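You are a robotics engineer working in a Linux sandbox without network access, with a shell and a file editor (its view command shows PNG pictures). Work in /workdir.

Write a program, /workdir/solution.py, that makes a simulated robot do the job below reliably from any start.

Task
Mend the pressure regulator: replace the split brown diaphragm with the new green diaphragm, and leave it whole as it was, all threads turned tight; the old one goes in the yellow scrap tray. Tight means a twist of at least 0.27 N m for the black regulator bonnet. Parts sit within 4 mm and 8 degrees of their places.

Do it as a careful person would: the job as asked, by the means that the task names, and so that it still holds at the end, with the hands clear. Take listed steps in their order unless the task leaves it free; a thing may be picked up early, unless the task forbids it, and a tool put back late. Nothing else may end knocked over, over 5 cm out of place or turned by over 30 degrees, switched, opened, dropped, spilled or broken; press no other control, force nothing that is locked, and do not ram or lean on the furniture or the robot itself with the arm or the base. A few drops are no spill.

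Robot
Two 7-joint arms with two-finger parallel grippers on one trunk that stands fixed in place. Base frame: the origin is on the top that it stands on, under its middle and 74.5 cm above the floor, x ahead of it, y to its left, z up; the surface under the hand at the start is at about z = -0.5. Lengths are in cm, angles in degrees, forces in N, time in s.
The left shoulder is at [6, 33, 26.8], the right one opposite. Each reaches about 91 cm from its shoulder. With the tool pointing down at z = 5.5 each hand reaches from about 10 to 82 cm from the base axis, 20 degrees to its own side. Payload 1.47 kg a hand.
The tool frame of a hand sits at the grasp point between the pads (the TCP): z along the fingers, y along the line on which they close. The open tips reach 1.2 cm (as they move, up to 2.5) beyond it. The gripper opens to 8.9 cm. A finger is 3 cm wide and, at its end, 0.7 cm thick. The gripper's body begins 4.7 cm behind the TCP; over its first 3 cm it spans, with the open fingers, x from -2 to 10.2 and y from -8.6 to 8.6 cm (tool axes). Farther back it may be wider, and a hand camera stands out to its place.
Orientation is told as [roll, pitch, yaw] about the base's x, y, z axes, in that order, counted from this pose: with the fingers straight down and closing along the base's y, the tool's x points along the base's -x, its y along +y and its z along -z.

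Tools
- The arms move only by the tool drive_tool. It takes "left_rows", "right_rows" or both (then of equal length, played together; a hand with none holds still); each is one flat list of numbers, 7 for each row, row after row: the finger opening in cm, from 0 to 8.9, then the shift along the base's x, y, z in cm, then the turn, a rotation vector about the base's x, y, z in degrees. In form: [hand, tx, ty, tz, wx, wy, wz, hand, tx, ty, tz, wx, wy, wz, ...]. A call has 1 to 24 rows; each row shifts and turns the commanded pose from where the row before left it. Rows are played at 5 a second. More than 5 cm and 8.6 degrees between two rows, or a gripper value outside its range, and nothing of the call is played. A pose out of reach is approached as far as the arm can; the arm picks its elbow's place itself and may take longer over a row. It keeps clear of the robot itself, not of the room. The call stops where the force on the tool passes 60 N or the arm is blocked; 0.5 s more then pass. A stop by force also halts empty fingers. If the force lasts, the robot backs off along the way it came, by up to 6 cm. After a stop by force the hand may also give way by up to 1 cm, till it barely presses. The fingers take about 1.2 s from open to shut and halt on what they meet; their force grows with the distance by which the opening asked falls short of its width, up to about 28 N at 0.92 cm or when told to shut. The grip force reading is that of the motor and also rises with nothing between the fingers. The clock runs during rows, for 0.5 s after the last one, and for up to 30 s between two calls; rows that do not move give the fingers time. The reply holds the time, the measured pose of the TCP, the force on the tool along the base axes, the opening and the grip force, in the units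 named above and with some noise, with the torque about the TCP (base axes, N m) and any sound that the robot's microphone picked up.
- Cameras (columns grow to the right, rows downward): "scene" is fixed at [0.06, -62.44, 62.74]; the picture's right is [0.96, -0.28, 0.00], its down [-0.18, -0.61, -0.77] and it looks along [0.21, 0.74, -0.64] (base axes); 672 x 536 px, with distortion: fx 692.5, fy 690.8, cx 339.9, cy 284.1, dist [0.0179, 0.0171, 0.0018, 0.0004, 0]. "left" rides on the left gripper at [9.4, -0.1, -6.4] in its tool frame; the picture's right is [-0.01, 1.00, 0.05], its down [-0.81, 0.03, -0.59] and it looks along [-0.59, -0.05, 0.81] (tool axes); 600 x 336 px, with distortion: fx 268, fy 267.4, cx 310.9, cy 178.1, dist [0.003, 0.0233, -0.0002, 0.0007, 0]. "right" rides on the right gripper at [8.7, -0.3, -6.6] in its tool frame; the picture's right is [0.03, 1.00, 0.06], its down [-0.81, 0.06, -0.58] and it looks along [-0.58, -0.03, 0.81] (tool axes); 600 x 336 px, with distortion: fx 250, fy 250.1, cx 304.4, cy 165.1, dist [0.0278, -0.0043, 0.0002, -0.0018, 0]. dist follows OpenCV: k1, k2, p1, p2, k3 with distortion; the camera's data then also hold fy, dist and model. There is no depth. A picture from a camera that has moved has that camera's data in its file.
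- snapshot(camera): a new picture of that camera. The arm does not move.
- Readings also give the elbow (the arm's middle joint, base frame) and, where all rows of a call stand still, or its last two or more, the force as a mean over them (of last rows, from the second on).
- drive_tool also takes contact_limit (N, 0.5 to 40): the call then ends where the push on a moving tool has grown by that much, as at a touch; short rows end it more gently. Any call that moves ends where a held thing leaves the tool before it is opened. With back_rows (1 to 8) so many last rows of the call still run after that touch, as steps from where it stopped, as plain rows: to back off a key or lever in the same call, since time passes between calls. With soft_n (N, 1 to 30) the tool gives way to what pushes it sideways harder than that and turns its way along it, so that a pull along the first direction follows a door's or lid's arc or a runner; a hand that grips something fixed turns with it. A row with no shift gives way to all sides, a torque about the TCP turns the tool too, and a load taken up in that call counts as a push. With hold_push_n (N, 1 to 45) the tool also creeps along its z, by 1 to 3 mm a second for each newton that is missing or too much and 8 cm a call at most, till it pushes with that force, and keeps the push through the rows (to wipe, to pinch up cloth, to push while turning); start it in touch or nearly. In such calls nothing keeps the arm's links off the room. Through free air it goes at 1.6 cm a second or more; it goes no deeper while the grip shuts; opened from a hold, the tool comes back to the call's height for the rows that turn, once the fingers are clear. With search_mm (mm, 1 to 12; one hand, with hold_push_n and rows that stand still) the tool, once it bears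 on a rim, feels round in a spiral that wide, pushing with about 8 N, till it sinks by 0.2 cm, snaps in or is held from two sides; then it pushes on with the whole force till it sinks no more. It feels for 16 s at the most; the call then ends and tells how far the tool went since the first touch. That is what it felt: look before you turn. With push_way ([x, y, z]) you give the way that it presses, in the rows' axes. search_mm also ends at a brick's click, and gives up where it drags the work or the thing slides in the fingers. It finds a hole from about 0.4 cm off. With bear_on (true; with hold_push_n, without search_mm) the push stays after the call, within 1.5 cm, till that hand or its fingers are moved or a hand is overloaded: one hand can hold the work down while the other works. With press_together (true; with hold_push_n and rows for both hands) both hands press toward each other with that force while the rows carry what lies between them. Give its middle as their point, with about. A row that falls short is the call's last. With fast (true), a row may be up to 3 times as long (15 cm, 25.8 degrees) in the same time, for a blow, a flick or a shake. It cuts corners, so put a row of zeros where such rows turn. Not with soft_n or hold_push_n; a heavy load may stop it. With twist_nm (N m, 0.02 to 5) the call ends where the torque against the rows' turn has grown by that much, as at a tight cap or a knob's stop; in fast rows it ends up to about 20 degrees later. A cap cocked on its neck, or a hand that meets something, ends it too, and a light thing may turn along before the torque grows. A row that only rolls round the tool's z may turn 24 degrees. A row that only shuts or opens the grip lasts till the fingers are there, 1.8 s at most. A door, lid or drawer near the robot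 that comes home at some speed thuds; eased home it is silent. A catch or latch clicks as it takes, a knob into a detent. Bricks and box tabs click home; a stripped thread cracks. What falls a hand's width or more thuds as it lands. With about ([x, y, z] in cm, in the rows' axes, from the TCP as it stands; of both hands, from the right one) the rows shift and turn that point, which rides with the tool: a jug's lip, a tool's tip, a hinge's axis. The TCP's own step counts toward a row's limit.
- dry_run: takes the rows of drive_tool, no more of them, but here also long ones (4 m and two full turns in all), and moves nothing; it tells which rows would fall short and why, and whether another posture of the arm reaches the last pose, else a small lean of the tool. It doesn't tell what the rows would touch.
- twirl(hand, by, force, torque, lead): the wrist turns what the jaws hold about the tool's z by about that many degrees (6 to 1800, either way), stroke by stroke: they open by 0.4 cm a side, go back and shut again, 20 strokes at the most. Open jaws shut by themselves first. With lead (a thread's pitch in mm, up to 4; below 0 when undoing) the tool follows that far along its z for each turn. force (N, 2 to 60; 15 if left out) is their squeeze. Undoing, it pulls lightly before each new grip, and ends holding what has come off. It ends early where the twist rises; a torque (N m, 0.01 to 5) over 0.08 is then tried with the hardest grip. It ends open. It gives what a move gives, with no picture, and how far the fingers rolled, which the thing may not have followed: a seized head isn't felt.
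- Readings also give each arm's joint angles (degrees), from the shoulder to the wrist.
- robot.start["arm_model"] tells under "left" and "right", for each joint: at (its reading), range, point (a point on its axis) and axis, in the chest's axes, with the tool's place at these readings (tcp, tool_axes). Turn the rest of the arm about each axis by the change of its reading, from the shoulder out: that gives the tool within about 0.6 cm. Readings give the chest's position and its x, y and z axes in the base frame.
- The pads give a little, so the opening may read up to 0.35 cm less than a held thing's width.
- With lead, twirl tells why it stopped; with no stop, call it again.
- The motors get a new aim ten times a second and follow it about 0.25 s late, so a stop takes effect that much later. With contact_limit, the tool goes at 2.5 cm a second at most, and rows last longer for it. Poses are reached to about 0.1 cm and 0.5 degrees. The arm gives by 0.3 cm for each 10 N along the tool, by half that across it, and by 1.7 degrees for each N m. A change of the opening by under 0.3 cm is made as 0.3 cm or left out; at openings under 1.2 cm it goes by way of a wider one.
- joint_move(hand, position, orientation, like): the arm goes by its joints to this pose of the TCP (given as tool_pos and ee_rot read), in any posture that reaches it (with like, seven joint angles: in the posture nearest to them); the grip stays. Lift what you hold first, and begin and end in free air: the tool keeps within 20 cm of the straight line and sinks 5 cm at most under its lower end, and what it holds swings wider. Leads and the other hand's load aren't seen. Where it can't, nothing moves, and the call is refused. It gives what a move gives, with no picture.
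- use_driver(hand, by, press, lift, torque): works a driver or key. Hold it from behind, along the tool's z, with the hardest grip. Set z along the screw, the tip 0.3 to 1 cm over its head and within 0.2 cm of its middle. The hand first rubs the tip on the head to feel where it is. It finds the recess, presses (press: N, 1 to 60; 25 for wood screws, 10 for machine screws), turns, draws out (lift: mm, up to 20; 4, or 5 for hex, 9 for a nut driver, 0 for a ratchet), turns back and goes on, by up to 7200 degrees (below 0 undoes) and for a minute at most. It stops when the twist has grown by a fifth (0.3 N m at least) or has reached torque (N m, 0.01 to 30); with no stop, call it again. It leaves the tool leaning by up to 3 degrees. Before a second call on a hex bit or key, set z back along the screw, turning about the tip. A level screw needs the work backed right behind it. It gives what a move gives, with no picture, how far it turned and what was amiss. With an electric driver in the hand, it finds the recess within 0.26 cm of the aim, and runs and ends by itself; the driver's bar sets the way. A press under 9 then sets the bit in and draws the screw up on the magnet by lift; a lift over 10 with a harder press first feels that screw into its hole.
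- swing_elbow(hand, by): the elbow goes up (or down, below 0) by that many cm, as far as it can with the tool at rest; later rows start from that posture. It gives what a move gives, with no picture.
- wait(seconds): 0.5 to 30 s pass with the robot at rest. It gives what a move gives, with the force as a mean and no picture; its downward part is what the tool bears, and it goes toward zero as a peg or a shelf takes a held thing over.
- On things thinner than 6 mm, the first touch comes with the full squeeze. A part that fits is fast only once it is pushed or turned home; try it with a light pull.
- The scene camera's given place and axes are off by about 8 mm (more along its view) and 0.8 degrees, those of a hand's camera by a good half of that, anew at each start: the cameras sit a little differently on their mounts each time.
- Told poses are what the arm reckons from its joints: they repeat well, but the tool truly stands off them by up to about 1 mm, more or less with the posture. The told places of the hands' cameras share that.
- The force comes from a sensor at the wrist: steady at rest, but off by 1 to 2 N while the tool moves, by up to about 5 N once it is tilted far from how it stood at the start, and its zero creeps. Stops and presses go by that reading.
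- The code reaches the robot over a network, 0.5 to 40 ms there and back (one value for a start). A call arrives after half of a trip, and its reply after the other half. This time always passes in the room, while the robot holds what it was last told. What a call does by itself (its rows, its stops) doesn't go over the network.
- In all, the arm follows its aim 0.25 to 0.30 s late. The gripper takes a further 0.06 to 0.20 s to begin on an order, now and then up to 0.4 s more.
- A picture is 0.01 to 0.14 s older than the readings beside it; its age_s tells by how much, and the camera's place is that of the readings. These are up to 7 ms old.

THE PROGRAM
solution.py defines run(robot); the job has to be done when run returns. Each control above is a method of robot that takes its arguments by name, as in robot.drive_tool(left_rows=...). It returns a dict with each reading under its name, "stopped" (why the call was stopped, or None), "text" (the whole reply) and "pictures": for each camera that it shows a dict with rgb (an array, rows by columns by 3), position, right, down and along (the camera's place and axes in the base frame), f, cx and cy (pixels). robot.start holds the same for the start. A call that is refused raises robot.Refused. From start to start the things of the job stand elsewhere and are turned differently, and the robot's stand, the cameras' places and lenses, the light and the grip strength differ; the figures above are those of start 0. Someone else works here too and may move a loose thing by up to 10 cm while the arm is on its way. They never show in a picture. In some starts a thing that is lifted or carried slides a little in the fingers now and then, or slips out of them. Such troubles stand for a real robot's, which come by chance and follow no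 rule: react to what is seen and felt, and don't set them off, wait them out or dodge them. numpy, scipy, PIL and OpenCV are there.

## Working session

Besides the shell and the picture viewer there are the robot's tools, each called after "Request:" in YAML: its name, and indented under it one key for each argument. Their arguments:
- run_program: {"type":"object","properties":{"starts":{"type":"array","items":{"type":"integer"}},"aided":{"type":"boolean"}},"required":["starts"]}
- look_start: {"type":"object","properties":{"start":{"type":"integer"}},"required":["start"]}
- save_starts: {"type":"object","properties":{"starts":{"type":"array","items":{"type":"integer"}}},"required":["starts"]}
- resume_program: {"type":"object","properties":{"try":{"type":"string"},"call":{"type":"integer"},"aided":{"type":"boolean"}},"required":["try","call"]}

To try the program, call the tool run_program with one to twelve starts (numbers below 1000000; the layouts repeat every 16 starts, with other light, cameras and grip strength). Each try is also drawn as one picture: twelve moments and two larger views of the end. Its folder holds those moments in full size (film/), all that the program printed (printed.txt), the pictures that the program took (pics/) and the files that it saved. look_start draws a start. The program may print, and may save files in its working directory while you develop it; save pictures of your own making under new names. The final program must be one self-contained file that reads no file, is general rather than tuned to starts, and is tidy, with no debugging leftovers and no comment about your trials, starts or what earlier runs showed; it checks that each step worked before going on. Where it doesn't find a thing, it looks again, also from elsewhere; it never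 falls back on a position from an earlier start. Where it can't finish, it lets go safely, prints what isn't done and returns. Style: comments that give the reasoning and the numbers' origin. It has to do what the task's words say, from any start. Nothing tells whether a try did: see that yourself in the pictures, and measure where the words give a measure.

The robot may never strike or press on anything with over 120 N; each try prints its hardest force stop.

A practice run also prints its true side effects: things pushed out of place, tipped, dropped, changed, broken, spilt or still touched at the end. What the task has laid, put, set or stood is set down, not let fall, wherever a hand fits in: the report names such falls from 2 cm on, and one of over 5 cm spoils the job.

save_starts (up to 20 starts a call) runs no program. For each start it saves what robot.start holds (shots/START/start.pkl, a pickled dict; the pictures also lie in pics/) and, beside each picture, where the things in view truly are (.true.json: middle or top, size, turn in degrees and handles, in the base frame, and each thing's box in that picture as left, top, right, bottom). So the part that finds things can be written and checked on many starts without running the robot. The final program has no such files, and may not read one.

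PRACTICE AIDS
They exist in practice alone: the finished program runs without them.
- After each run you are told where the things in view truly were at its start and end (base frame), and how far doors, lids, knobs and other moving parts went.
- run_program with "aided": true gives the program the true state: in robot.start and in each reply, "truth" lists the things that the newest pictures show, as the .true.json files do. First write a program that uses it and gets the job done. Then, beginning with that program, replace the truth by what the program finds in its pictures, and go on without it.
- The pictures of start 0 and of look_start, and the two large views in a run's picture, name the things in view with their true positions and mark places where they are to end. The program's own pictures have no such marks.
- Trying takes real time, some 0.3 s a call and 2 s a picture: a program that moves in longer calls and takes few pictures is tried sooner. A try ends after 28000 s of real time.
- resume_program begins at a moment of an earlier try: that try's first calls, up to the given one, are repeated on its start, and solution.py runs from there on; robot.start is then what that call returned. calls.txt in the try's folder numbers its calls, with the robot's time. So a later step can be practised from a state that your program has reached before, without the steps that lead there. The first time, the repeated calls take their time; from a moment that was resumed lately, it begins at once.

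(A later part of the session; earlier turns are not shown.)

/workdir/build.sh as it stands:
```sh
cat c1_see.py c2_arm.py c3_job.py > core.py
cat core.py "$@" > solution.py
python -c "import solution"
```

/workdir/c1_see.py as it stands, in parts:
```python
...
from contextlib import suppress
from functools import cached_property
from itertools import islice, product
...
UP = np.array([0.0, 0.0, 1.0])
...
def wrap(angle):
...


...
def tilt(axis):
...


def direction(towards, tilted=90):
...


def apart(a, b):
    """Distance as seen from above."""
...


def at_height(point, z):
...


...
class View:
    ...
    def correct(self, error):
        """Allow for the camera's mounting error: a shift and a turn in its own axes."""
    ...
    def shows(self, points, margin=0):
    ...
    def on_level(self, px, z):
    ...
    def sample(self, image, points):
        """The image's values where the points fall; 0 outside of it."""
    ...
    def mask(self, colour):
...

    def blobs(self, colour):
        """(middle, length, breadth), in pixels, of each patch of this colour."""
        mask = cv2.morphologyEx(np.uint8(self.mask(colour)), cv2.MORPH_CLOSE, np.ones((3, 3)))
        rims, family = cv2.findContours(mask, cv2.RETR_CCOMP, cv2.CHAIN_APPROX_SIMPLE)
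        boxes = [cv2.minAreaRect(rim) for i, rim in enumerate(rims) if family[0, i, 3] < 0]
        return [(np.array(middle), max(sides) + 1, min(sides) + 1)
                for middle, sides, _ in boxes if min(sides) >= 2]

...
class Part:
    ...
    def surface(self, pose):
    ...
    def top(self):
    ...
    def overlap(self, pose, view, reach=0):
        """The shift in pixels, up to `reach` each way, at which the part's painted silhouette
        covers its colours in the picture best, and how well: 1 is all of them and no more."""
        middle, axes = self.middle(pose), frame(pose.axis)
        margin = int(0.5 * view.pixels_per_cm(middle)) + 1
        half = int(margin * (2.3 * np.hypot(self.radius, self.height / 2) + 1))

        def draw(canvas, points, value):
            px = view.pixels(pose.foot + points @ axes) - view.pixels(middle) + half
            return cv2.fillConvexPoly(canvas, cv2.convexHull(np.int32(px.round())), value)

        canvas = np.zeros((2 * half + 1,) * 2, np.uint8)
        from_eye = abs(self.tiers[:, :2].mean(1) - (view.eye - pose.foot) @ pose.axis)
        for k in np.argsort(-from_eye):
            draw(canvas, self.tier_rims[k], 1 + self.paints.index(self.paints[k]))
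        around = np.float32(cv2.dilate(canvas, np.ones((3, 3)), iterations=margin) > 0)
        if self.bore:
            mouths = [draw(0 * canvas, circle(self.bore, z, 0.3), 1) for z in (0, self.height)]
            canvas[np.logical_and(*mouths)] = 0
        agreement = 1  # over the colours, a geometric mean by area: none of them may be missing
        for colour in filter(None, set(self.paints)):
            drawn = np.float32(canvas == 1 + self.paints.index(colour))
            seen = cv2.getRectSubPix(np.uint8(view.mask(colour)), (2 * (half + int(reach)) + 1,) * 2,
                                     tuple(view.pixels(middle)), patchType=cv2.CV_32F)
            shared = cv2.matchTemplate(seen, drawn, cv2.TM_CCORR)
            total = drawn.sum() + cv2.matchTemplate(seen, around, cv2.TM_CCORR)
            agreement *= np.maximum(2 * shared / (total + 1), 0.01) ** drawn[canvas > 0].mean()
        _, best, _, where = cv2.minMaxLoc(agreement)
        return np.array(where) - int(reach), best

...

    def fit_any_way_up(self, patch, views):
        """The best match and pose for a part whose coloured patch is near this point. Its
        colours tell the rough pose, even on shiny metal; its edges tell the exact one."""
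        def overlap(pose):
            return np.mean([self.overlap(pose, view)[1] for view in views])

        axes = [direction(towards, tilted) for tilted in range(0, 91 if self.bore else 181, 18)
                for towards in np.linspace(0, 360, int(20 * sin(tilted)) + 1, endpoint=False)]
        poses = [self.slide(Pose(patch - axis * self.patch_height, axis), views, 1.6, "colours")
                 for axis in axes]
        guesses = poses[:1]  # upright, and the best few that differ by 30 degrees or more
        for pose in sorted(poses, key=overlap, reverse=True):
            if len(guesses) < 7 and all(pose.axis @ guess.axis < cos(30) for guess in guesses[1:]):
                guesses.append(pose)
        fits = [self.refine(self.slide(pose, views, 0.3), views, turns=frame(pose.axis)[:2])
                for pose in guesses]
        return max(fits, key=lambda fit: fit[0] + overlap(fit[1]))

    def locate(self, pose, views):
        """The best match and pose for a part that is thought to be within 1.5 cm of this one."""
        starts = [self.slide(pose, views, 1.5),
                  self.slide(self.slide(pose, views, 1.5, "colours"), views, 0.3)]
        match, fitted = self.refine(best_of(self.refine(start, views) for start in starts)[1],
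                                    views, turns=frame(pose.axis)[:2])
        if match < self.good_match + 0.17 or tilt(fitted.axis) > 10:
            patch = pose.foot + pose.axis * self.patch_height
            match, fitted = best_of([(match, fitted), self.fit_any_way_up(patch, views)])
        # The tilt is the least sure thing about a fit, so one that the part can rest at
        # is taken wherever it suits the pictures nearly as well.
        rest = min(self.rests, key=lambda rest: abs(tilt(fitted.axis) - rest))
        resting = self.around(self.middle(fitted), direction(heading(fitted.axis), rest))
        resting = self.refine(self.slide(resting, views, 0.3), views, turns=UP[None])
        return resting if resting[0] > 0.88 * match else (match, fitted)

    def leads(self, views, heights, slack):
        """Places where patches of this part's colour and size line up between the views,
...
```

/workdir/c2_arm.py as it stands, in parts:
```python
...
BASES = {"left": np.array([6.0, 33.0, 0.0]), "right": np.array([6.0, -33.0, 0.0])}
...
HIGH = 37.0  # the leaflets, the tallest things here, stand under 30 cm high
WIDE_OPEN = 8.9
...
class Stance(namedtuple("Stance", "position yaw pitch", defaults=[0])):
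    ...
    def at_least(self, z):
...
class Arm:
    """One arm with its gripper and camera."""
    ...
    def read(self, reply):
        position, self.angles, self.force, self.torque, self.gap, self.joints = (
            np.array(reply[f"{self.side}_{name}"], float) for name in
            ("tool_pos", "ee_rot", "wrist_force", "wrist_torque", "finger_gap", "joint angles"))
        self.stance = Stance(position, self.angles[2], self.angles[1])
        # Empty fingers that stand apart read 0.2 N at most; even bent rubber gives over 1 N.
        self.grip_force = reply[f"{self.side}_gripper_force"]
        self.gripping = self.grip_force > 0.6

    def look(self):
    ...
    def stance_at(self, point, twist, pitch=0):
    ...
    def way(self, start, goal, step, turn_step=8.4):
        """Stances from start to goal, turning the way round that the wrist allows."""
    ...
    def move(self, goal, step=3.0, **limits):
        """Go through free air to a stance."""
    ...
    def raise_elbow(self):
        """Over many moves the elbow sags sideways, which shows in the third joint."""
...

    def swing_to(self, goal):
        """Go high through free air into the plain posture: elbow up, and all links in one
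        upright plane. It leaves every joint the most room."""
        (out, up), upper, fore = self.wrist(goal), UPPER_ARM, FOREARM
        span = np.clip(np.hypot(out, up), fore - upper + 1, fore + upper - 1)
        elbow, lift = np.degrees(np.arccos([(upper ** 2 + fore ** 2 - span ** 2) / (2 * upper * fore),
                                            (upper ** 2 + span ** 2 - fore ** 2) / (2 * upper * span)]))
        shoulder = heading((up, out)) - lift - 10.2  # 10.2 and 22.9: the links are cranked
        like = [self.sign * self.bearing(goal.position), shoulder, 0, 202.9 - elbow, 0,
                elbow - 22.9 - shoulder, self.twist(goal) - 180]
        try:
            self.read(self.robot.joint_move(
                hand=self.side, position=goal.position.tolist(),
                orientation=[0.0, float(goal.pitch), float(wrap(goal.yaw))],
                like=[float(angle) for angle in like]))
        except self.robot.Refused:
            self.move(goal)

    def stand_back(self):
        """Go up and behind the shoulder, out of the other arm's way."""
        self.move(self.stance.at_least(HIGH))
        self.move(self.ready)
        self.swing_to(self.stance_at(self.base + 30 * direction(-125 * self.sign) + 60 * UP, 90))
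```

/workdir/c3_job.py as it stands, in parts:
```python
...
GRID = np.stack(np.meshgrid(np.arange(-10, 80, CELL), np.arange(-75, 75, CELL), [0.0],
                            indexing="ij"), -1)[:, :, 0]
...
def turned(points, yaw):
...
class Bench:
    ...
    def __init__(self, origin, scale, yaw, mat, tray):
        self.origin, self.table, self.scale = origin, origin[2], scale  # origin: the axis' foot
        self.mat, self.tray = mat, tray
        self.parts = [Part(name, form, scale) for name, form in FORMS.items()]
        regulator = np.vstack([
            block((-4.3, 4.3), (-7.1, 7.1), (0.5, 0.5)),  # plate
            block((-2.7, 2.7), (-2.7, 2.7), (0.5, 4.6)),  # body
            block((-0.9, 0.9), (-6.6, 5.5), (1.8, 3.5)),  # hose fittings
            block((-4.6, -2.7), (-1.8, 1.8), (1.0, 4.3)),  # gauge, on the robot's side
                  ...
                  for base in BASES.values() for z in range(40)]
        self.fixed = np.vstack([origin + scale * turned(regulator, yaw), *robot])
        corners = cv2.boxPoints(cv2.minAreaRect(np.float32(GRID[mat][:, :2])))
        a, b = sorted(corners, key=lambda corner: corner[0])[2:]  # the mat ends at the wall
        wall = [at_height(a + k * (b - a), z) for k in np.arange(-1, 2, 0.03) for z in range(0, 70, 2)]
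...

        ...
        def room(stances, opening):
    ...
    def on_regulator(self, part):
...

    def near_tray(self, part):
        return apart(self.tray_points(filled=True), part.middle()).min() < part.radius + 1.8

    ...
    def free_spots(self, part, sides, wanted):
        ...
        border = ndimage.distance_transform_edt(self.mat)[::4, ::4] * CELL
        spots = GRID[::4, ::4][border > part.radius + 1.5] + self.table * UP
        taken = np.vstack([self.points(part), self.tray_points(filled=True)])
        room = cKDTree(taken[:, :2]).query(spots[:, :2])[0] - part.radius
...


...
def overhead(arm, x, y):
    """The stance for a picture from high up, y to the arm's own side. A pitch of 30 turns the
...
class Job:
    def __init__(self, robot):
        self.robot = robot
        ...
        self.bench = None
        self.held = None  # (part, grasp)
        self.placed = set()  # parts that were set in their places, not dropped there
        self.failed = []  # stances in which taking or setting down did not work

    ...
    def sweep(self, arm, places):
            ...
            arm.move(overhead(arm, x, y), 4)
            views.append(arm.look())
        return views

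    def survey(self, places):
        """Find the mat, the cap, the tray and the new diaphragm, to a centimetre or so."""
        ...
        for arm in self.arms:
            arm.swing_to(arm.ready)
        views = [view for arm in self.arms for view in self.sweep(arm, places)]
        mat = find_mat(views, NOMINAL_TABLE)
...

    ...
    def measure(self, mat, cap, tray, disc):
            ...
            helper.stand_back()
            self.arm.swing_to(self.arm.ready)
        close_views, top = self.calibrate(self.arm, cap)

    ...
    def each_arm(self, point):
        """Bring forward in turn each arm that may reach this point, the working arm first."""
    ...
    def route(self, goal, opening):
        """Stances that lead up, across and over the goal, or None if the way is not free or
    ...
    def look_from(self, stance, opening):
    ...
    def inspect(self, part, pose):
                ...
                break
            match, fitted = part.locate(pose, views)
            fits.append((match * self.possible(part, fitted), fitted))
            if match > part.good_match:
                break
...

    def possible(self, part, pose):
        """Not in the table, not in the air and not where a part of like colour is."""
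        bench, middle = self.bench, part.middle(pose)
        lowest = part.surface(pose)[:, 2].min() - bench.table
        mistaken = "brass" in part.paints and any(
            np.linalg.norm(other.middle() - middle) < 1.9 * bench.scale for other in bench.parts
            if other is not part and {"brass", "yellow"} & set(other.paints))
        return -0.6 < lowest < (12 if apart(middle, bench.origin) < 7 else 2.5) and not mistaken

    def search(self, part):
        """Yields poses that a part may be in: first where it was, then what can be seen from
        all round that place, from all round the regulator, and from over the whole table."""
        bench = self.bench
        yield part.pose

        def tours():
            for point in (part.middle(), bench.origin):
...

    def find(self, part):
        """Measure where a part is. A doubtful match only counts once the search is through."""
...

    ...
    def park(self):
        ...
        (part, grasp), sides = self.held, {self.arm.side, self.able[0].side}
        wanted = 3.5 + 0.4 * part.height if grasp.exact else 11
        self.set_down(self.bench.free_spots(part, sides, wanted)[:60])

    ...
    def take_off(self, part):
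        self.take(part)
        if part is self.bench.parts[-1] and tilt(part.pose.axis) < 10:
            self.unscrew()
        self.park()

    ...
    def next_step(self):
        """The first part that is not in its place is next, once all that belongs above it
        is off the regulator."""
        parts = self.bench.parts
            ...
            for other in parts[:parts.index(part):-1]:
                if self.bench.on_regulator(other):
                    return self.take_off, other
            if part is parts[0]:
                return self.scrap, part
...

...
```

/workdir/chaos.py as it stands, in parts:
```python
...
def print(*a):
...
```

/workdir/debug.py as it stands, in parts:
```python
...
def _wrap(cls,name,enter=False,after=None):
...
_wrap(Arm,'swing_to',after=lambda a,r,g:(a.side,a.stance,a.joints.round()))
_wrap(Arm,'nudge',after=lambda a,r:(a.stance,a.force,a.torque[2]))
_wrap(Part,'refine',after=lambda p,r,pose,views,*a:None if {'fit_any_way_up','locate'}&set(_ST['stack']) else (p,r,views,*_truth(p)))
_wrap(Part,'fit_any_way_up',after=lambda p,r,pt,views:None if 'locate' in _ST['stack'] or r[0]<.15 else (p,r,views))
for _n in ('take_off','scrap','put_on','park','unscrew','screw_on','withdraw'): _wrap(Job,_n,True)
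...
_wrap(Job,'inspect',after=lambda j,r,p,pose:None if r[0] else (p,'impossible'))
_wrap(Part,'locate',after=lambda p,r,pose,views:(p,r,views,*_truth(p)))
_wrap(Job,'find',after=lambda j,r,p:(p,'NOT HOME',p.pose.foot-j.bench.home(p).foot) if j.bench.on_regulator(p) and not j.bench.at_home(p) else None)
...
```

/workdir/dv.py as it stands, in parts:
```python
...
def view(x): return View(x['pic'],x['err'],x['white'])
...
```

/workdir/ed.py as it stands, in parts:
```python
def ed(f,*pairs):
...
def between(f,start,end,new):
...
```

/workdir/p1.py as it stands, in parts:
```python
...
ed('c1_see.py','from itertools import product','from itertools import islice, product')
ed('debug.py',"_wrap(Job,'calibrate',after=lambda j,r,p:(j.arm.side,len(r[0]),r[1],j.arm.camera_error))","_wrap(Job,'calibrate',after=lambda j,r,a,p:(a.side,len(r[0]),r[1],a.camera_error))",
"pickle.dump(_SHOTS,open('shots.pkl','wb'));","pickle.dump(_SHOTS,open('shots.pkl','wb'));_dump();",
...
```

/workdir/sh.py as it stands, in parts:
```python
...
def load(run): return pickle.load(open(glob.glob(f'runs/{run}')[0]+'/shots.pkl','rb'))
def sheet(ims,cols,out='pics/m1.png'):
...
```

View /workdir/pics/m1.png

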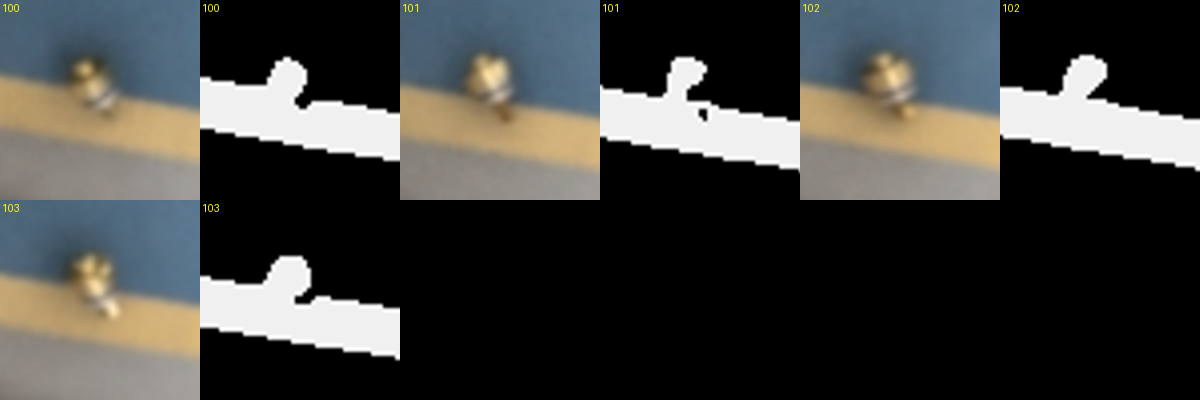

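```bash
cd /workdir && cat > p5.py <<'EOF'
from ed import *
S,A,J='c1_see.py','c2_arm.py','c3_job.py'
ed(S,'''        around = np.float32(cv2.dilate(canvas, np.ones((3, 3)), iterations=margin) > 0)
''','''        whole = canvas > 0
''',
'''            seen = cv2.getRectSubPix(''','''            around = np.maximum(cv2.dilate(drawn, np.ones((3, 3)), iterations=margin), whole)
            seen = cv2.getRectSubPix(''',
'''    def locate(self, pose, views):
        """The best match and pose for a part that is thought to be within 1.5 cm of this one."""
''','''    def locate(self, pose, views, possible):
        """The best match and pose for a part that is thought to be within 1.5 cm of this one.
        `possible` tells whether it can be in a pose at all."""
''',
'self.fit_any_way_up(patch, views)])','self.fit_any_way_up(patch, views, possible)])',
'''        return resting if resting[0] > 0.88 * match else (match, fitted)
''','''        match, fitted = resting if resting[0] > 0.88 * match else (match, fitted)
        return match * possible(fitted), fitted
''',
'def fit_any_way_up(self, patch, views):','def fit_any_way_up(self, patch, views, possible):',
'''        return max(fits, key=lambda fit: fit[0] + overlap(fit[1]))
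''','''        return max((fit for fit in fits if possible(fit[1])), default=(0, poses[0]),
                   key=lambda fit: fit[0] + overlap(fit[1]))
''',
'''    def blobs(self, colour):''','''    def forget_unchanged(self, colour, earlier, table):
        """Keep of a colour only what was not yet there in an earlier picture from this place."""
        ground = self.on_level(np.indices(self.size).T, table)
        before = np.dstack([earlier.sample(channel, ground) for channel in cv2.split(earlier.rgb)])
        change = cv2.GaussianBlur(np.log((self.rgb + 10) / (before + 10)), (0, 0), 1.2)
        change -= cv2.blur(change, (61, 61))  # exposure and the arms' shadows change widely
        self.masks[colour] = self.mask(colour) & ndimage.binary_dilation(abs(change).max(2) > 0.15)

    def blobs(self, colour):''')
between(A,'    def swing_to(self, goal):','        (out, up), upper, fore','''    def swing_to(self, goal):
        """Go high through free air into the plain posture: elbow up, and all links in one
        upright plane. It leaves every joint the most room. From a posture far from that the
        hand would swing out wide, towards the wall, so it then goes in a straight line."""
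''')
between(A,'''        try:
            self.read(self.robot.joint_move(''','''        self.move(self.stance.at_least(HIGH))''','''        if max(abs(self.joints[[2, 4]])) < 70:
            with suppress(self.robot.Refused):
                self.read(self.robot.joint_move(
                    hand=self.side, position=goal.position.tolist(),
                    orientation=[0.0, float(goal.pitch), float(wrap(goal.yaw))],
                    like=[float(angle) for angle in like]))
        self.move(goal)

    def way_back(self):
        """Stances on an arc from ahead of the shoulder to behind it, out of the other arm's way."""
        return [self.ready] + [self.stance_at(self.base + 30 * direction(-self.sign * angle) + z * UP, 90)
                               for angle, z in ((62, 50), (125, 60))]

    def come_forward(self):
        for stance in self.way_back()[1::-1]:
            self.move(stance, 4)
        self.raise_elbow()

    def stand_back(self):
''')
ed(A,'''        self.move(self.ready)
        self.swing_to(self.stance_at(self.base + 30 * direction(-125 * self.sign) + 60 * UP, 90))
''','''        for stance in self.way_back():
            self.move(stance, 4)
            self.raise_elbow()
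''')
ed(J,'''            self.arm.swing_to(self.arm.ready)
''','''            self.arm.come_forward()
''',
'''                    arm.swing_to(arm.ready)
                yield arm''','''                    arm.come_forward()
                yield arm''',
'''        wanted = 3.5 + 0.4 * part.height if grasp.exact else 11
''','''        wanted = 3.5 + 0.4 * part.height if tilt(part.pose.axis) < 30 else 10
''',
'''        spots = GRID[::4, ::4][border > part.radius + 1.5] + self.table * UP
''','''        usable = (border > part.radius + 1.5) & (GRID[::4, ::4, 0] > 11)  # well off the table's edge
        spots = GRID[::4, ::4][usable] + self.table * UP
''',
'''        self.fixed = np.vstack([origin + scale * turned(regulator, yaw), *robot])
''','''        self.fixed = np.vstack([origin + scale * turned(regulator, yaw), *robot])
        self.solid = cKDTree(self.fixed)
''',
'''    def near_tray(self, part):''','''    def possible(self, part, pose):
        """Not in the table or anything solid, not in the air and not where a like part is."""
        middle, lowest = part.middle(pose), part.surface(pose)[:, 2].min() - self.table
        buried = self.solid.query(middle)[0] < 0.3 or min(apart(list(BASES.values()), middle)) < 7
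        mistaken = "brass" in part.paints and any(
            np.linalg.norm(other.middle() - middle) < 1.9 * self.scale for other in self.parts
            if other is not part and {"brass", "yellow"} & set(other.paints))
        supported = -0.6 < lowest < (12 if apart(middle, self.origin) < 7 else 2.5)
        return supported and not buried and not mistaken

    def in_the_way(self, other, part):
        """Whether one part has to go before another can be taken or put in its place."""
        gap = apart(other.surface(other.pose)[:, None], part.surface(part.pose)).min()
        return self.on_regulator(other) or gap < 0.7 and other.top() > part.top()

    def near_tray(self, part):''',
'''                if self.bench.on_regulator(other):
                    return self.take_off, other
''','''                if self.bench.in_the_way(other, part):
                    return self.take_off, other
''',
'''        """The first part that is not in its place is next, once all that belongs above it
        is off the regulator."""''','''        """The first part that is not in its place is next, once all that belongs above it
        is out of the way."""''',
'''        if part is self.bench.parts[-1] and tilt(part.pose.axis) < 10:
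''','''        if part is self.bench.parts[-1] and self.bench.on_regulator(part) and tilt(part.pose.axis) < 10:
''',
'''            match, fitted = part.locate(pose, views)
            fits.append((match * self.possible(part, fitted), fitted))
''','''            match, fitted = part.locate(pose, views, partial(self.bench.possible, part))
            fits.append((match, fitted))
''',
'''            views.append(arm.look())
        return views
''','''            views.append(arm.look())
        self.overviews[arm] = list(zip(places, views))
        return views
''',
'''        self.held = None  # (part, grasp)
''','''        self.overviews = {}  # for each arm, the (place, picture) pairs of the first survey
        self.held = None  # (part, grasp)
''')
between(J,'    def possible(self, part, pose):\n        """Not in the table, not','    def find(self, part):','''    def tours(self, part):
        """Yields sets of pictures that may show a lost part: from all round where it was, from
        all round the regulator, and of what is new on the whole table since the survey."""
        bench = self.bench
        for point in (part.middle(), bench.origin):
            for arm in islice(self.each_arm(point), 1):
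                stances = [arm.stance_at(at_height(point, bench.table + 20), twist, pitch=10)
                           for twist in (45, 135, 225, 315)]
                yield [self.look_from(s, WIDE_OPEN) for s in stances if self.route(s, WIDE_OPEN)]
        for arm in self.each_arm(bench.origin):
            views = []
            for place, earlier in self.overviews[arm]:
                if self.route(overhead(arm, *place), WIDE_OPEN):
                    views.append(self.look_from(overhead(arm, *place), WIDE_OPEN))
                    views[-1].forget_unchanged(part.colour, earlier.correct(arm.camera_error), bench.table)
            yield views

    def search(self, part):
        """Yields poses that a part may be in, beginning with the one that it was last in."""
        bench = self.bench
        yield part.pose
        for views in self.tours(part):
            fits = []
            for _, point in part.leads(views, bench.table + np.arange(0.5, 13), 1)[:25]:
                seeing = sorted((view for view in views if view.shows(point, 10)),
                                key=lambda view: -view.sample(np.float32(cv2.blur(
                                    np.float32(view.mask(part.colour)), (25, 25))), point[None])[0])
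                if len(seeing) > 1 and len(fits) < 8 and (
                        point[2] < bench.table + part.height + 1.5 or apart(point, bench.origin) < 7):
                    fits.append(part.fit_any_way_up(point, seeing[:2], partial(bench.possible, part)))
            for match, pose in sorted(fits, key=lambda fit: -fit[0])[:3]:
                if match > 0.15:
                    yield pose

''')
ed(S,'from functools import cached_property','from functools import cached_property, partial')
ed(A,'self.gripping = self.grip_force > 0.6','self.gripping = self.grip_force > 0.6 and self.gap > 0.1')
ed('debug.py',"lambda p,r,pt,views:None if 'locate'","lambda p,r,pt,views,ok:None if 'locate'","_wrap(Part,'locate',after=lambda p,r,pose,views:","_wrap(Part,'locate',after=lambda p,r,pose,views,ok:",
"_wrap(Arm,'nudge'","_wrap(Arm,'come_forward',after=lambda a,r:(a.side,a.joints.round()))\n_wrap(Arm,'stand_back',after=lambda a,r:(a.side,a.joints.round()))\n_wrap(Arm,'nudge'")
EOF
python p5.py && sh build.sh debug.py chaos.py && cat tp.py && python - <<'EOF'
import pickle,glob,numpy as np
J=np.array([pickle.load(open(f,'rb'))[s+'_joint angles'] for f in glob.glob('/workdir/shots/*/start.pkl') for s in('left','right')]);print(len(J),J.min(0),J.max(0))
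print(pickle.load(open('/workdir/shots/0/start.pkl','rb'))['arm_model']['right']['range'])
EOF
```

```text
from dv import *
import time,collections,multiprocessing as mp
cv2.setNumThreads(1)
D=pickle.load(open('pairs.pkl','rb'));F=pickle.load(open('fallen.pkl','rb'))
def err(p,pose,t):
    su=p.surface(pose);tt=t['tilt'];tt=min(tt,180-tt) if p.bore else tt
    if tt<3: return np.linalg.norm(pose.foot-at_height(t['centre'],t['foot_top_z'][0])),abs(tilt(pose.axis)-tt)
    return np.linalg.norm((su.max(0)+su.min(0))/2-t['centre']),abs(tilt(pose.axis)-tt)
def job(a):
    kind,i=a;x=(F if kind=='fallen' else D)[i];rng=np.random.default_rng(i);V=[view(s) for s in x['shots']];k=x['k']
    if kind=='fallen':
        p=Part(k,FORMS[k],x['s']);m,pose=p.locate(p.around(x['t']['centre']+rng.normal(0,.3,3),UP),V) if k!='bonnet' else (1,None)
        return (k,kind,i,m,*err(p,pose,x['t'])) if pose else None
    t=x['T'].get(k)
    if not t or 3<t['tilt']<177 or apart(t['centre'],x['shots'][0]['stance'][0])>1.5: return None
    foot=at_height(t['centre'],t['foot_top_z'][0]);home=apart(foot,x['o'])<1
    if kind=='neg':
        names=list(FORMS);c=names[names.index(k)+1:] if home else [n for n in names if n!=k]
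        if home and k=='new diaphragm':c=c+['old diaphragm']
        if not c: return None
        k2=c[rng.integers(len(c))] if i%2 else c[0];p=Part(k2,FORMS[k2],x['s']);m,pose=p.locate(Pose(x['o']+p.seat*UP if home else foot,UP),V)
        return k2,kind,i,m,k,home
    p=Part(k,FORMS[k],x['s']);m,pose=p.locate(Pose(foot+rng.normal(0,.1 if home else .4,3),UP),V)
    return (k,'home' if home else 'off',i,m,*err(p,pose,t))
if __name__=='__main__':
    J=[(kind,i) for kind in sys.argv[1:] for i in range(len(F if kind=='fallen' else D))];t0=time.time()
    R=collections.defaultdict(list)
    for r in mp.Pool(2).map(job,J,4):
        if r:R[r[:2]].append(r[2:])
    for k in sorted(R):
        a=R[k]
        if k[1]=='neg': print(k,len(a),['%d:%.2f %s%s'%(i,m,o,'@' if h else '') for i,m,o,h in sorted(a,key=lambda r:-r[1])[:6]]);continue
        lim=(.5,10) if k[1]=='fallen' else (.3,3);ok=[r for r in a if r[2]<lim[0] and r[3]<lim[1]]
        print(k,len(a),np.percentile([r[1] for r in ok],[0,10,50]).round(2),'bad',['%d:%.2f e%.1f t%.0f'%r for r in a if r not in ok])
    print(time.time()-t0)
88 [ -96.   -54.9  -65.3   80.3  -43.7   74.  -160.3] [ 92.4  12.2  72.3 131.9  19.9 104.  158.5]
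[[-175.0, 175.0], [-116.0, 118.0], [-175.0, 175.0], [-3.0, 181.0], [-175.0, 175.0], [-95.0, 178.0], [-175.0, 175.0]]
```

```bash
cd /workdir && sed -i 's/if max(abs(self.joints\[\[2, 4\]\])) < 70:/if max(abs(self.joints[[2, 4]])) < 90:/' c2_arm.py && sh build.sh debug.py chaos.py && sed -i 's/,V)/,V,lambda q:True)/g' tp.py && cat > t20.py <<'EOF'
from dv import *
def fk(m,J):
    R=Rotation.identity();t=np.zeros(3)
    for a,p,ax,j in zip(m['at'],m['point'],m['axis'],J):
        r=Rotation.from_rotvec(np.array(ax)*(j-a),degrees=True);p=np.array(p);t=t+R.apply(p-r.apply(p));R=R*r
    A=R.apply(np.array(m['tool_axes']));p=R.apply(m['tcp'])+t+26.8*UP
    return np.array([p,p+12*A[0]-7*A[2],p-25*A[2]])
rows={}
for f in sorted(glob.glob('shots/*/start.pkl'),key=lambda f:int(f.split('/')[1])):
    s=pickle.load(open(f,'rb'));n=int(f.split('/')[1]);o=[]
    class R:
        start=s;Refused=KeyError
        def joint_move(q,like,**k): q.like=like;raise ValueError
    for side in ('left','right'):
        r=R();a=Arm(r,side)
        try:a.swing_to(a.ready)
        except ValueError:pass
        P=np.array([fk(s['arm_model'][side],a.joints+k*(r.like-a.joints)) for k in np.linspace(0,1,15)])
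        o.append('%d/%d(J3 %d)'%(P[0,:,0].max(),P[...,0].max(),a.joints[2]))
    rows.setdefault(n%16,[]).append(' '.join(o))
for k,v in rows.items():print(k,' | '.join(v))
EOF
python t20.py; OMP_NUM_THREADS=1 timeout 560 python tp.py pos fallen neg | cut -c1-220
```

```text
0 33/34(J3 -10) 37/38(J3 -14) | 40/40(J3 -10) 37/38(J3 -15) | 48/48(J3 -65) 38/39(J3 -3)
1 23/47(J3 26) 46/46(J3 10) | 43/50(J3 27) 46/46(J3 11) | 34/45(J3 26) 38/40(J3 3)
2 42/42(J3 -41) 38/40(J3 3) | 36/36(J3 -28) 38/40(J3 2) | 32/33(J3 -24) 37/39(J3 -11)
3 46/46(J3 12) 35/35(J3 -32) | 46/46(J3 14) 42/50(J3 29) | 39/41(J3 4) 41/49(J3 40)
4 31/38(J3 4) 40/49(J3 29) | 46/46(J3 8) 33/45(J3 21) | 46/46(J3 4) 36/46(J3 29)
5 41/49(J3 30) 39/40(J3 5) | 39/48(J3 25) 46/46(J3 9) | 37/47(J3 20) 46/46(J3 13)
6 38/42(J3 2) 43/50(J3 30) | 31/37(J3 7) 35/48(J3 15) | 38/41(J3 6) 35/47(J3 21)
7 34/34(J3 -34) 31/37(J3 4) | 38/48(J3 24) 39/41(J3 5) | 50/54(J3 72) 31/36(J3 4)
8 33/34(J3 -18) 31/36(J3 4) | 38/38(J3 -35) 52/52(J3 24) | 32/33(J3 -15) 38/40(J3 4)
9 38/47(J3 20) 52/52(J3 25) | 34/34(J3 -36) 46/46(J3 11) | 34/34(J3 -34) 31/36(J3 4)
10 37/37(J3 -14) 45/45(J3 4) | 32/33(J3 -23) 37/38(J3 -11) | 44/44(J3 -58) 38/39(J3 -8)
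11 39/41(J3 11) 29/44(J3 16) | 31/38(J3 1) 39/49(J3 29) | 39/41(J3 5) 43/51(J3 45)
12 39/41(J3 11) 36/46(J3 27) | 46/46(J3 12) 35/48(J3 15)
13 38/47(J3 27) 46/46(J3 12) | 33/33(J3 -33) 39/42(J3 4)
14 31/33(J3 -22) 38/39(J3 0) | 32/33(J3 -24) 37/38(J3 -14)
15 35/36(J3 -15) 37/38(J3 -18) | 35/35(J3 -15) 35/36(J3 -23)
('bonnet', 'home') 18 [0.57 0.59 0.64] bad []
('bonnet', 'neg') 56 ['160:0.19 spring seat@', '99:0.19 spring', '62:0.19 spring seat@', '279:0.19 spring seat@', '293:0.18 spring seat@', '243:0.18 slip ring']
('bonnet', 'off') 25 [0.55 0.62 0.67] bad []
('new diaphragm', 'home') 23 [0.61 0.63 0.66] bad []
('new diaphragm', 'neg') 42 ['148:0.18 old diaphragm', '297:0.17 old diaphragm', '191:0.17 old diaphragm', '54:0.17 old diaphragm', '283:0.17 old diaphragm', '94:0.17 old diaphragm']
('new diaphragm', 'off') 25 [0.73 0.73 0.78] bad []
('old diaphragm', 'fallen') 27 [0.42 0.48 0.69] bad []
('old diaphragm', 'home') 23 [0.59 0.61 0.63] bad []
('old diaphragm', 'neg') 73 ['207:0.18 new diaphragm', '206:0.18 new diaphragm', '150:0.17 new diaphragm', '314:0.17 new diaphragm', '268:0.17 new diaphragm', '222:0.17 new diaphragm']
('old diaphragm', 'off') 28 [0.67 0.67 0.71] bad ['239:0.74 e0.3 t0']
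('slip ring', 'fallen') 8 [0.47 0.48 0.53] bad ['9:0.65 e0.2 t10', '11:0.65 e0.1 t10', '41:0.35 e0.3 t37', '44:0.40 e2.2 t37']
('slip ring', 'home') 26 [0.55 0.57 0.63] bad []
('slip ring', 'neg') 27 ['84:0.30 new diaphragm@', '242:0.29 new diaphragm@', '194:0.27 new diaphragm@', '124:0.27 new diaphragm@', '96:0.25 new diaphragm@', '56:0.25 new diaphragm@']
('slip ring', 'off') 25 [0.66 0.67 0.71] bad []
('spring', 'fallen') 26 [0.46 0.63 0.67] bad ['12:0.05 e3.8 t50', '45:0.20 e1.5 t59', '49:0.04 e1.6 t59', '53:0.06 e1.2 t44', '55:0.26 e1.5 t21']
('spring', 'home') 24 [0.56 0.59 0.65] bad []
('spring', 'neg') 34 ['205:0.37 old diaphragm', '129:0.32 old diaphragm', '135:0.32 old diaphragm', '223:0.28 new diaphragm@', '52:0.27 slip ring@', '80:0.27 slip ring@']
('spring', 'off') 25 [0.72 0.74 0.76] bad []
('spring seat', 'fallen') 8 [0.44 0.46 0.48] bad ['26:0.41 e0.6 t102']
('spring seat', 'home') 24 [0.5  0.5  0.54] bad []
('spring seat', 'neg') 39 ['285:0.49 new diaphragm', '83:0.47 new diaphragm', '193:0.47 new diaphragm', '79:0.46 spring@', '14:0.45 spring@', '202:0.45 spring@']
('spring seat', 'off') 23 [0.47 0.51 0.54] bad []
394.5781111717224
```

```bash
cd /workdir && python - <<'EOF'
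from dv import *
out={}
for f in sorted(glob.glob('runs/02[678]*/bench.pkl')):
    B=pickle.load(open(f,'rb'));n=int(f.split('start')[1].split('/')[0])%16
    c=cv2.boxPoints(cv2.minAreaRect(np.float32(GRID[B['mat']][:,:2])));out[n]=sorted(np.round(c).astype(int).tolist())[2:]
print(sorted(out.items()))
ims=[Image.open(glob.glob(f'shots/{n}/pics/*scene*.png')[0]).convert('RGB').resize((400,320)) for n in (13,1,14)]
sheet(ims,3)
EOF
```

```text
[(0, [[63, 38], [65, -24]]), (1, [[53, 48], [57, -14]]), (2, [[57, 44], [64, -17]]), (3, [[67, -42], [69, 19]]), (4, [[73, 9], [74, -53]]), (5, [[60, 52], [64, -10]]), (6, [[70, -46], [72, 15]]), (7, [[62, 47], [64, -14]]), (8, [[60, -28], [65, 34]]), (9, [[62, 47], [64, -14]]), (10, [[63, -20], [70, 40]]), (11, [[64, -63], [68, -1]]), (12, [[70, 9], [72, -52]]), (13, [[55, 49], [61, -12]]), (14, [[56, -22], [56, 40]]), (15, [[66, 32], [68, -30]])]
3 (1200, 320)
```

View /workdir/pics/m1.png

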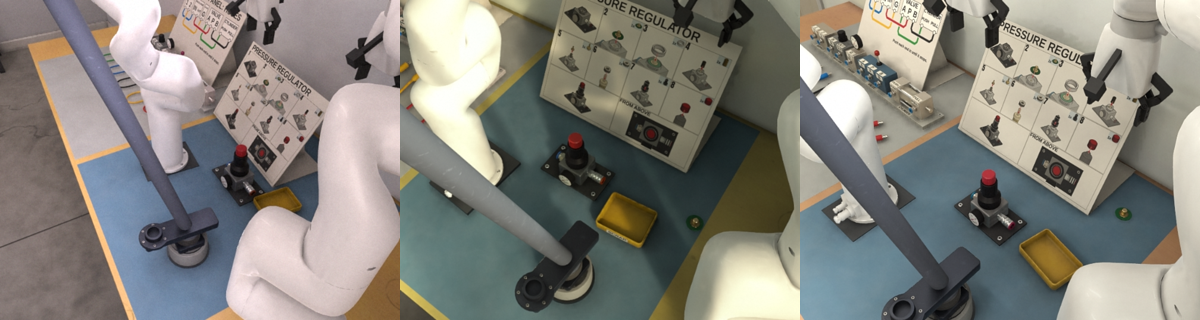

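```bash
cd /workdir && ls && wc -l c1_see.py c2_arm.py c3_job.py && cat build.sh && cat c2_arm.py
```

```text
aided1.py
bak
build.sh
c1_see.py
c2_arm.py
c3_job.py
cal.pkl
chaos.py
core.py
cv.py
debug.py
dev.py
dv.py
e1.py
e2.py
e3.py
e4.py
e5.py
e6.py
ed.py
ev.py
fallen.pkl
held.pkl
lastv.py
lay.py
lg.sh
lib0.py
lib1.py
mk.py
mk2.py
mont.py
p1.py
p2.py
p3.py
p4.py
p5.py
pairs.pkl
pics
probe.py
runs
sh.py
shots
solution.py
start0
t1.py
t10.py
t11.py
t12.py
t13.py
t14.py
t15.py
t16.py
t17.py
t18.py
t19.py
t2.py
t20.py
t3.py
t4.py
t5.py
t6.py
t7.py
t8.py
t9.py
tf.py
th.py
tp.py
tv.py
v.py
vis0.py
  487 c1_see.py
  222 c2_arm.py
  967 c3_job.py
 1676 total
cat c1_see.py c2_arm.py c3_job.py > core.py
cat core.py "$@" > solution.py
python -c "import solution"


# ----------------------------------------------------------------------- arms

BASES = {"left": np.array([6.0, 33.0, 0.0]), "right": np.array([6.0, -33.0, 0.0])}
UPPER_ARM, FOREARM = 29.77, 35.12  # shoulder to elbow to wrist, from the arm model
HIGH = 37.0  # the leaflets, the tallest things here, stand under 30 cm high
WIDE_OPEN = 8.9
# The wrist's twist is counted from where the camera is on the side of the arm's own base.
# The last joint ends 5 degrees short of that either way; this range keeps well off it.
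TWISTS = range(30, 331, 15)
# With the fingertips on the table, the camera meets it beyond the first of these
# pitches, and the box opposite the camera beyond the second.
LOWEST_PITCH, HIGHEST_PITCH = -35, 66


def fingertip(opening):
    """How far the tips reach beyond the TCP: they swing on 5.5 cm links, from 1.2 wide
    open to 2.5 at an opening of 1.8."""
    return np.sqrt(5.5 ** 2 - (opening / 2 - 0.9) ** 2) - 3.0


class Stance(namedtuple("Stance", "position yaw pitch", defaults=[0])):
    """A pose of the hand. In its own axes the fingers point along -z and close along y,
    and the camera stands out towards -x."""

    @property
    def rotation(self):
        return Rotation.from_euler("yz", [self.pitch, self.yaw], degrees=True)

    @property
    def eye(self):
        """About where the camera is."""
        return self.position + self.rotation.apply((-9, 0, 6.5))

    def shifted(self, shift):
        return self._replace(position=self.position + shift)

    def at_height(self, z):
        return self._replace(position=at_height(self.position, z))

    def at_least(self, z):
        return self.at_height(max(z, self.position[2]))

    def spheres(self, opening):
        """Centres and radii of balls that fill the hand, as measured in side views of it."""
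        tip, pad = -fingertip(opening), opening / 2
        half = [(x, pad + 0.35, tip + z, 0.45) for x in (-1.1, 0, 1.1) for z in (0.45, 1.2)]
        half += [(x, pad + 0.7, tip + z, 0.8) for x in (-0.8, 0.8) for z in (2.3, 3.5)]
        half += [(0, pad + 1.8, tip + 5.2, 1.9), (0, pad + 2.8, tip + 7.2, 2.2),
                 (0, 2.8, 7.2, 2.8), (0, 1.5, 11, 4.6)]
        balls = np.vstack([half, np.array(half) * [1, -1, 1, 1], (0, 0, 7.2, 3),
                           (0, 0, 17, 6), (0, 0, 25, 7.5),  # wrist
                           (-9.8, 0, 7.2, 2.7), (-6.3, 0, 10, 2),  # camera and its bracket
                           (4.6, 0, 9.2, 2.5), (4.6, 0, 11.4, 2.5)])  # the box opposite
        return self.position + self.rotation.apply(balls[:, :3]), balls[:, 3]


class Arm:
    """One arm with its gripper and camera."""

    def __init__(self, robot, side):
        self.robot, self.side, self.base = robot, side, BASES[side]
        self.sign = 1 if side == "right" else -1  # the two are mirror images
        self.opening = WIDE_OPEN
        self.camera_error = np.zeros(6)
        self.white = None
        self.ready = self.stance_at((34, self.base[1], HIGH + 3), 35)  # ahead of its own shoulder
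        self.read(robot.start)

    def read(self, reply):
        position, self.angles, self.force, self.torque, self.gap, self.joints = (
            np.array(reply[f"{self.side}_{name}"], float) for name in
            ("tool_pos", "ee_rot", "wrist_force", "wrist_torque", "finger_gap", "joint angles"))
        self.stance = Stance(position, self.angles[2], self.angles[1])
        # Empty fingers that stand apart read 0.2 N at most; even bent rubber gives over 1 N.
        self.grip_force = reply[f"{self.side}_gripper_force"]
        self.gripping = self.grip_force > 0.6 and self.gap > 0.1

    def look(self):
        picture = self.robot.snapshot(camera=self.side)["pictures"][self.side]
        if self.white is None:  # the fingers are a neutral black, and always in view
            view = View(picture)
            on_fingers = block((-1, 0.5), (-1, 1), (-0.5, 1.5))
            on_fingers[:, 1] = np.copysign(self.gap / 2 + 0.3, on_fingers[:, 1])
            on_fingers = self.stance.position + self.stance.rotation.apply(on_fingers)
            u, v = np.int32(view.pixels(on_fingers).clip(0, view.size - 1)).T
            black = np.median(cv2.blur(view.rgb, (5, 5))[v, u], axis=0) + 3
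            self.white = black / black.mean()
        return View(picture, self.camera_error, self.white)

    def bearing(self, point):
        return heading(point - self.base)

    def twist(self, stance):
        return self.sign * (self.bearing(stance.position) - stance.yaw) % 360

    def stance_at(self, point, twist, pitch=0):
        point = np.array(point, float)
        return Stance(point, self.bearing(point) - self.sign * twist, pitch)

    def wrist(self, stance):
        """How far out from the shoulder and how far above it a stance puts the wrist joint."""
        flange = stance.position + stance.rotation.apply(24.7 * UP)
        return apart(flange, self.base) - 7.6, flange[2] - 26.8

    def overstretched(self, stance):
        return np.hypot(*self.wrist(stance)) > UPPER_ARM + FOREARM - 1

    def way(self, start, goal, step, turn_step=8.4):
        """Stances from start to goal, turning the way round that the wrist allows."""
        shift, tip = goal.position - start.position, goal.pitch - start.pitch
        turn = (wrap(self.bearing(goal.position) - self.bearing(start.position))
                - self.sign * (self.twist(goal) - self.twist(start)))
        count = int(max(np.linalg.norm(shift) / step, np.hypot(turn, tip) / turn_step)) + 1
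        return [Stance(start.position + k * shift, start.yaw + k * turn, start.pitch + k * tip)
                for k in np.linspace(0, 1, count + 1)]

    def rows(self, stances):
        """Rows through these stances. The first starts from the measured pose, so that it
        makes up for what the arm is off by."""
        position = self.stance.position
        rotation = Rotation.from_euler("xyz", self.angles, degrees=True)
        rows = []
        for stance in stances:
            turn = (stance.rotation * rotation.inv()).as_rotvec(degrees=True)
            rows.append([self.opening, *(stance.position - position), *turn])
            position, rotation = stance.position, stance.rotation
        return rows

    def play(self, rows, **limits):
        """Play rows; returns why they stopped early, or None."""
        for first in range(0, len(rows), 24):
            flat = np.ravel(rows[first:first + 24]).astype(float).tolist()
            reply = self.robot.drive_tool(**{f"{self.side}_rows": flat}, **limits)
            self.read(reply)
            if reply["stopped"]:
                return reply["stopped"]
        return None

    def reaches(self, route):
        stances = [stance for start, goal in zip([self.stance] + route, route)
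                   for stance in self.way(start, goal, 30, 75)[1:]]
        try:
            reply = self.robot.dry_run(**{f"{self.side}_rows": np.ravel(self.rows(stances)).tolist()})
        except self.robot.Refused:
            return False
        return "fall short" not in reply["text"]

    def move(self, goal, step=3.0, **limits):
        """Go through free air to a stance."""
        stopped = self.play(self.rows(self.way(self.stance, goal, step, 7.5)[1:]), **limits)
        if stopped or np.linalg.norm(self.stance.position - goal.position) > 0.6:
            raise Snag(stopped or "the arm fell short")

    def settle(self, goal):
        """Go to a stance close by, to within 0.25 mm; one move alone leaves up to 1 mm."""
        for _ in range(4):
            self.move(goal, 0.5)
            if apart(self.stance.position, goal.position) < 0.025:
                break

    def touch(self, goal):
        """Creep towards a stance and tell whether something was met. A stop takes 0.3 s,
        which at this pace is 2 mm, or 6 N more."""
        rows = self.rows(self.way(self.stance, goal, 0.14)[1:])
        return bool(self.play(rows, contact_limit=2.5))

    def nudge(self, up=0.0, turn=0.0):
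        """One small step, then two rows at rest, over which force and torque are averaged."""
        still = [self.opening, 0, 0, 0, 0, 0, 0]
        self.play([[self.opening, 0, 0, up, 0, 0, turn], still, still])

    def roll(self, angle, step=24, **limits):
        """Turn the upright hand about its own axis, anticlockwise as seen from above."""
        count = int(np.ceil(abs(angle) / step))
        return self.play([[self.opening, 0, 0, 0, 0, 0, angle / count]] * count, **limits)

    def set_opening(self, opening):
        self.opening = min(opening, WIDE_OPEN)
        self.play([[self.opening, 0, 0, 0, 0, 0, 0]])

    def raise_elbow(self):
        """Over many moves the elbow sags sideways, which shows in the third joint."""
        if abs(sin(self.joints[2])) > sin(30):
            with suppress(self.robot.Refused):
                self.read(self.robot.swing_elbow(hand=self.side, by=30))

    def swing_to(self, goal):
        """Go high through free air into the plain posture: elbow up, and all links in one
        upright plane. It leaves every joint the most room. From a posture far from that the
        hand would swing out wide, towards the wall, so it then goes in a straight line."""
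        (out, up), upper, fore = self.wrist(goal), UPPER_ARM, FOREARM
        span = np.clip(np.hypot(out, up), fore - upper + 1, fore + upper - 1)
        elbow, lift = np.degrees(np.arccos([(upper ** 2 + fore ** 2 - span ** 2) / (2 * upper * fore),
                                            (upper ** 2 + span ** 2 - fore ** 2) / (2 * upper * span)]))
        shoulder = heading((up, out)) - lift - 10.2  # 10.2 and 22.9: the links are cranked
        like = [self.sign * self.bearing(goal.position), shoulder, 0, 202.9 - elbow, 0,
                elbow - 22.9 - shoulder, self.twist(goal) - 180]
        if max(abs(self.joints[[2, 4]])) < 90:
            with suppress(self.robot.Refused):
                self.read(self.robot.joint_move(
                    hand=self.side, position=goal.position.tolist(),
                    orientation=[0.0, float(goal.pitch), float(wrap(goal.yaw))],
                    like=[float(angle) for angle in like]))
        self.move(goal)

    def way_back(self):
        """Stances on an arc from ahead of the shoulder to behind it, out of the other arm's way."""
        return [self.ready] + [self.stance_at(self.base + 30 * direction(-self.sign * angle) + z * UP, 90)
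                               for angle, z in ((62, 50), (125, 60))]

    def come_forward(self):
        for stance in self.way_back()[1::-1]:
            self.move(stance, 4)
        self.raise_elbow()

    def stand_back(self):
        self.move(self.stance.at_least(HIGH))
        for stance in self.way_back():
            self.move(stance, 4)
            self.raise_elbow()
```

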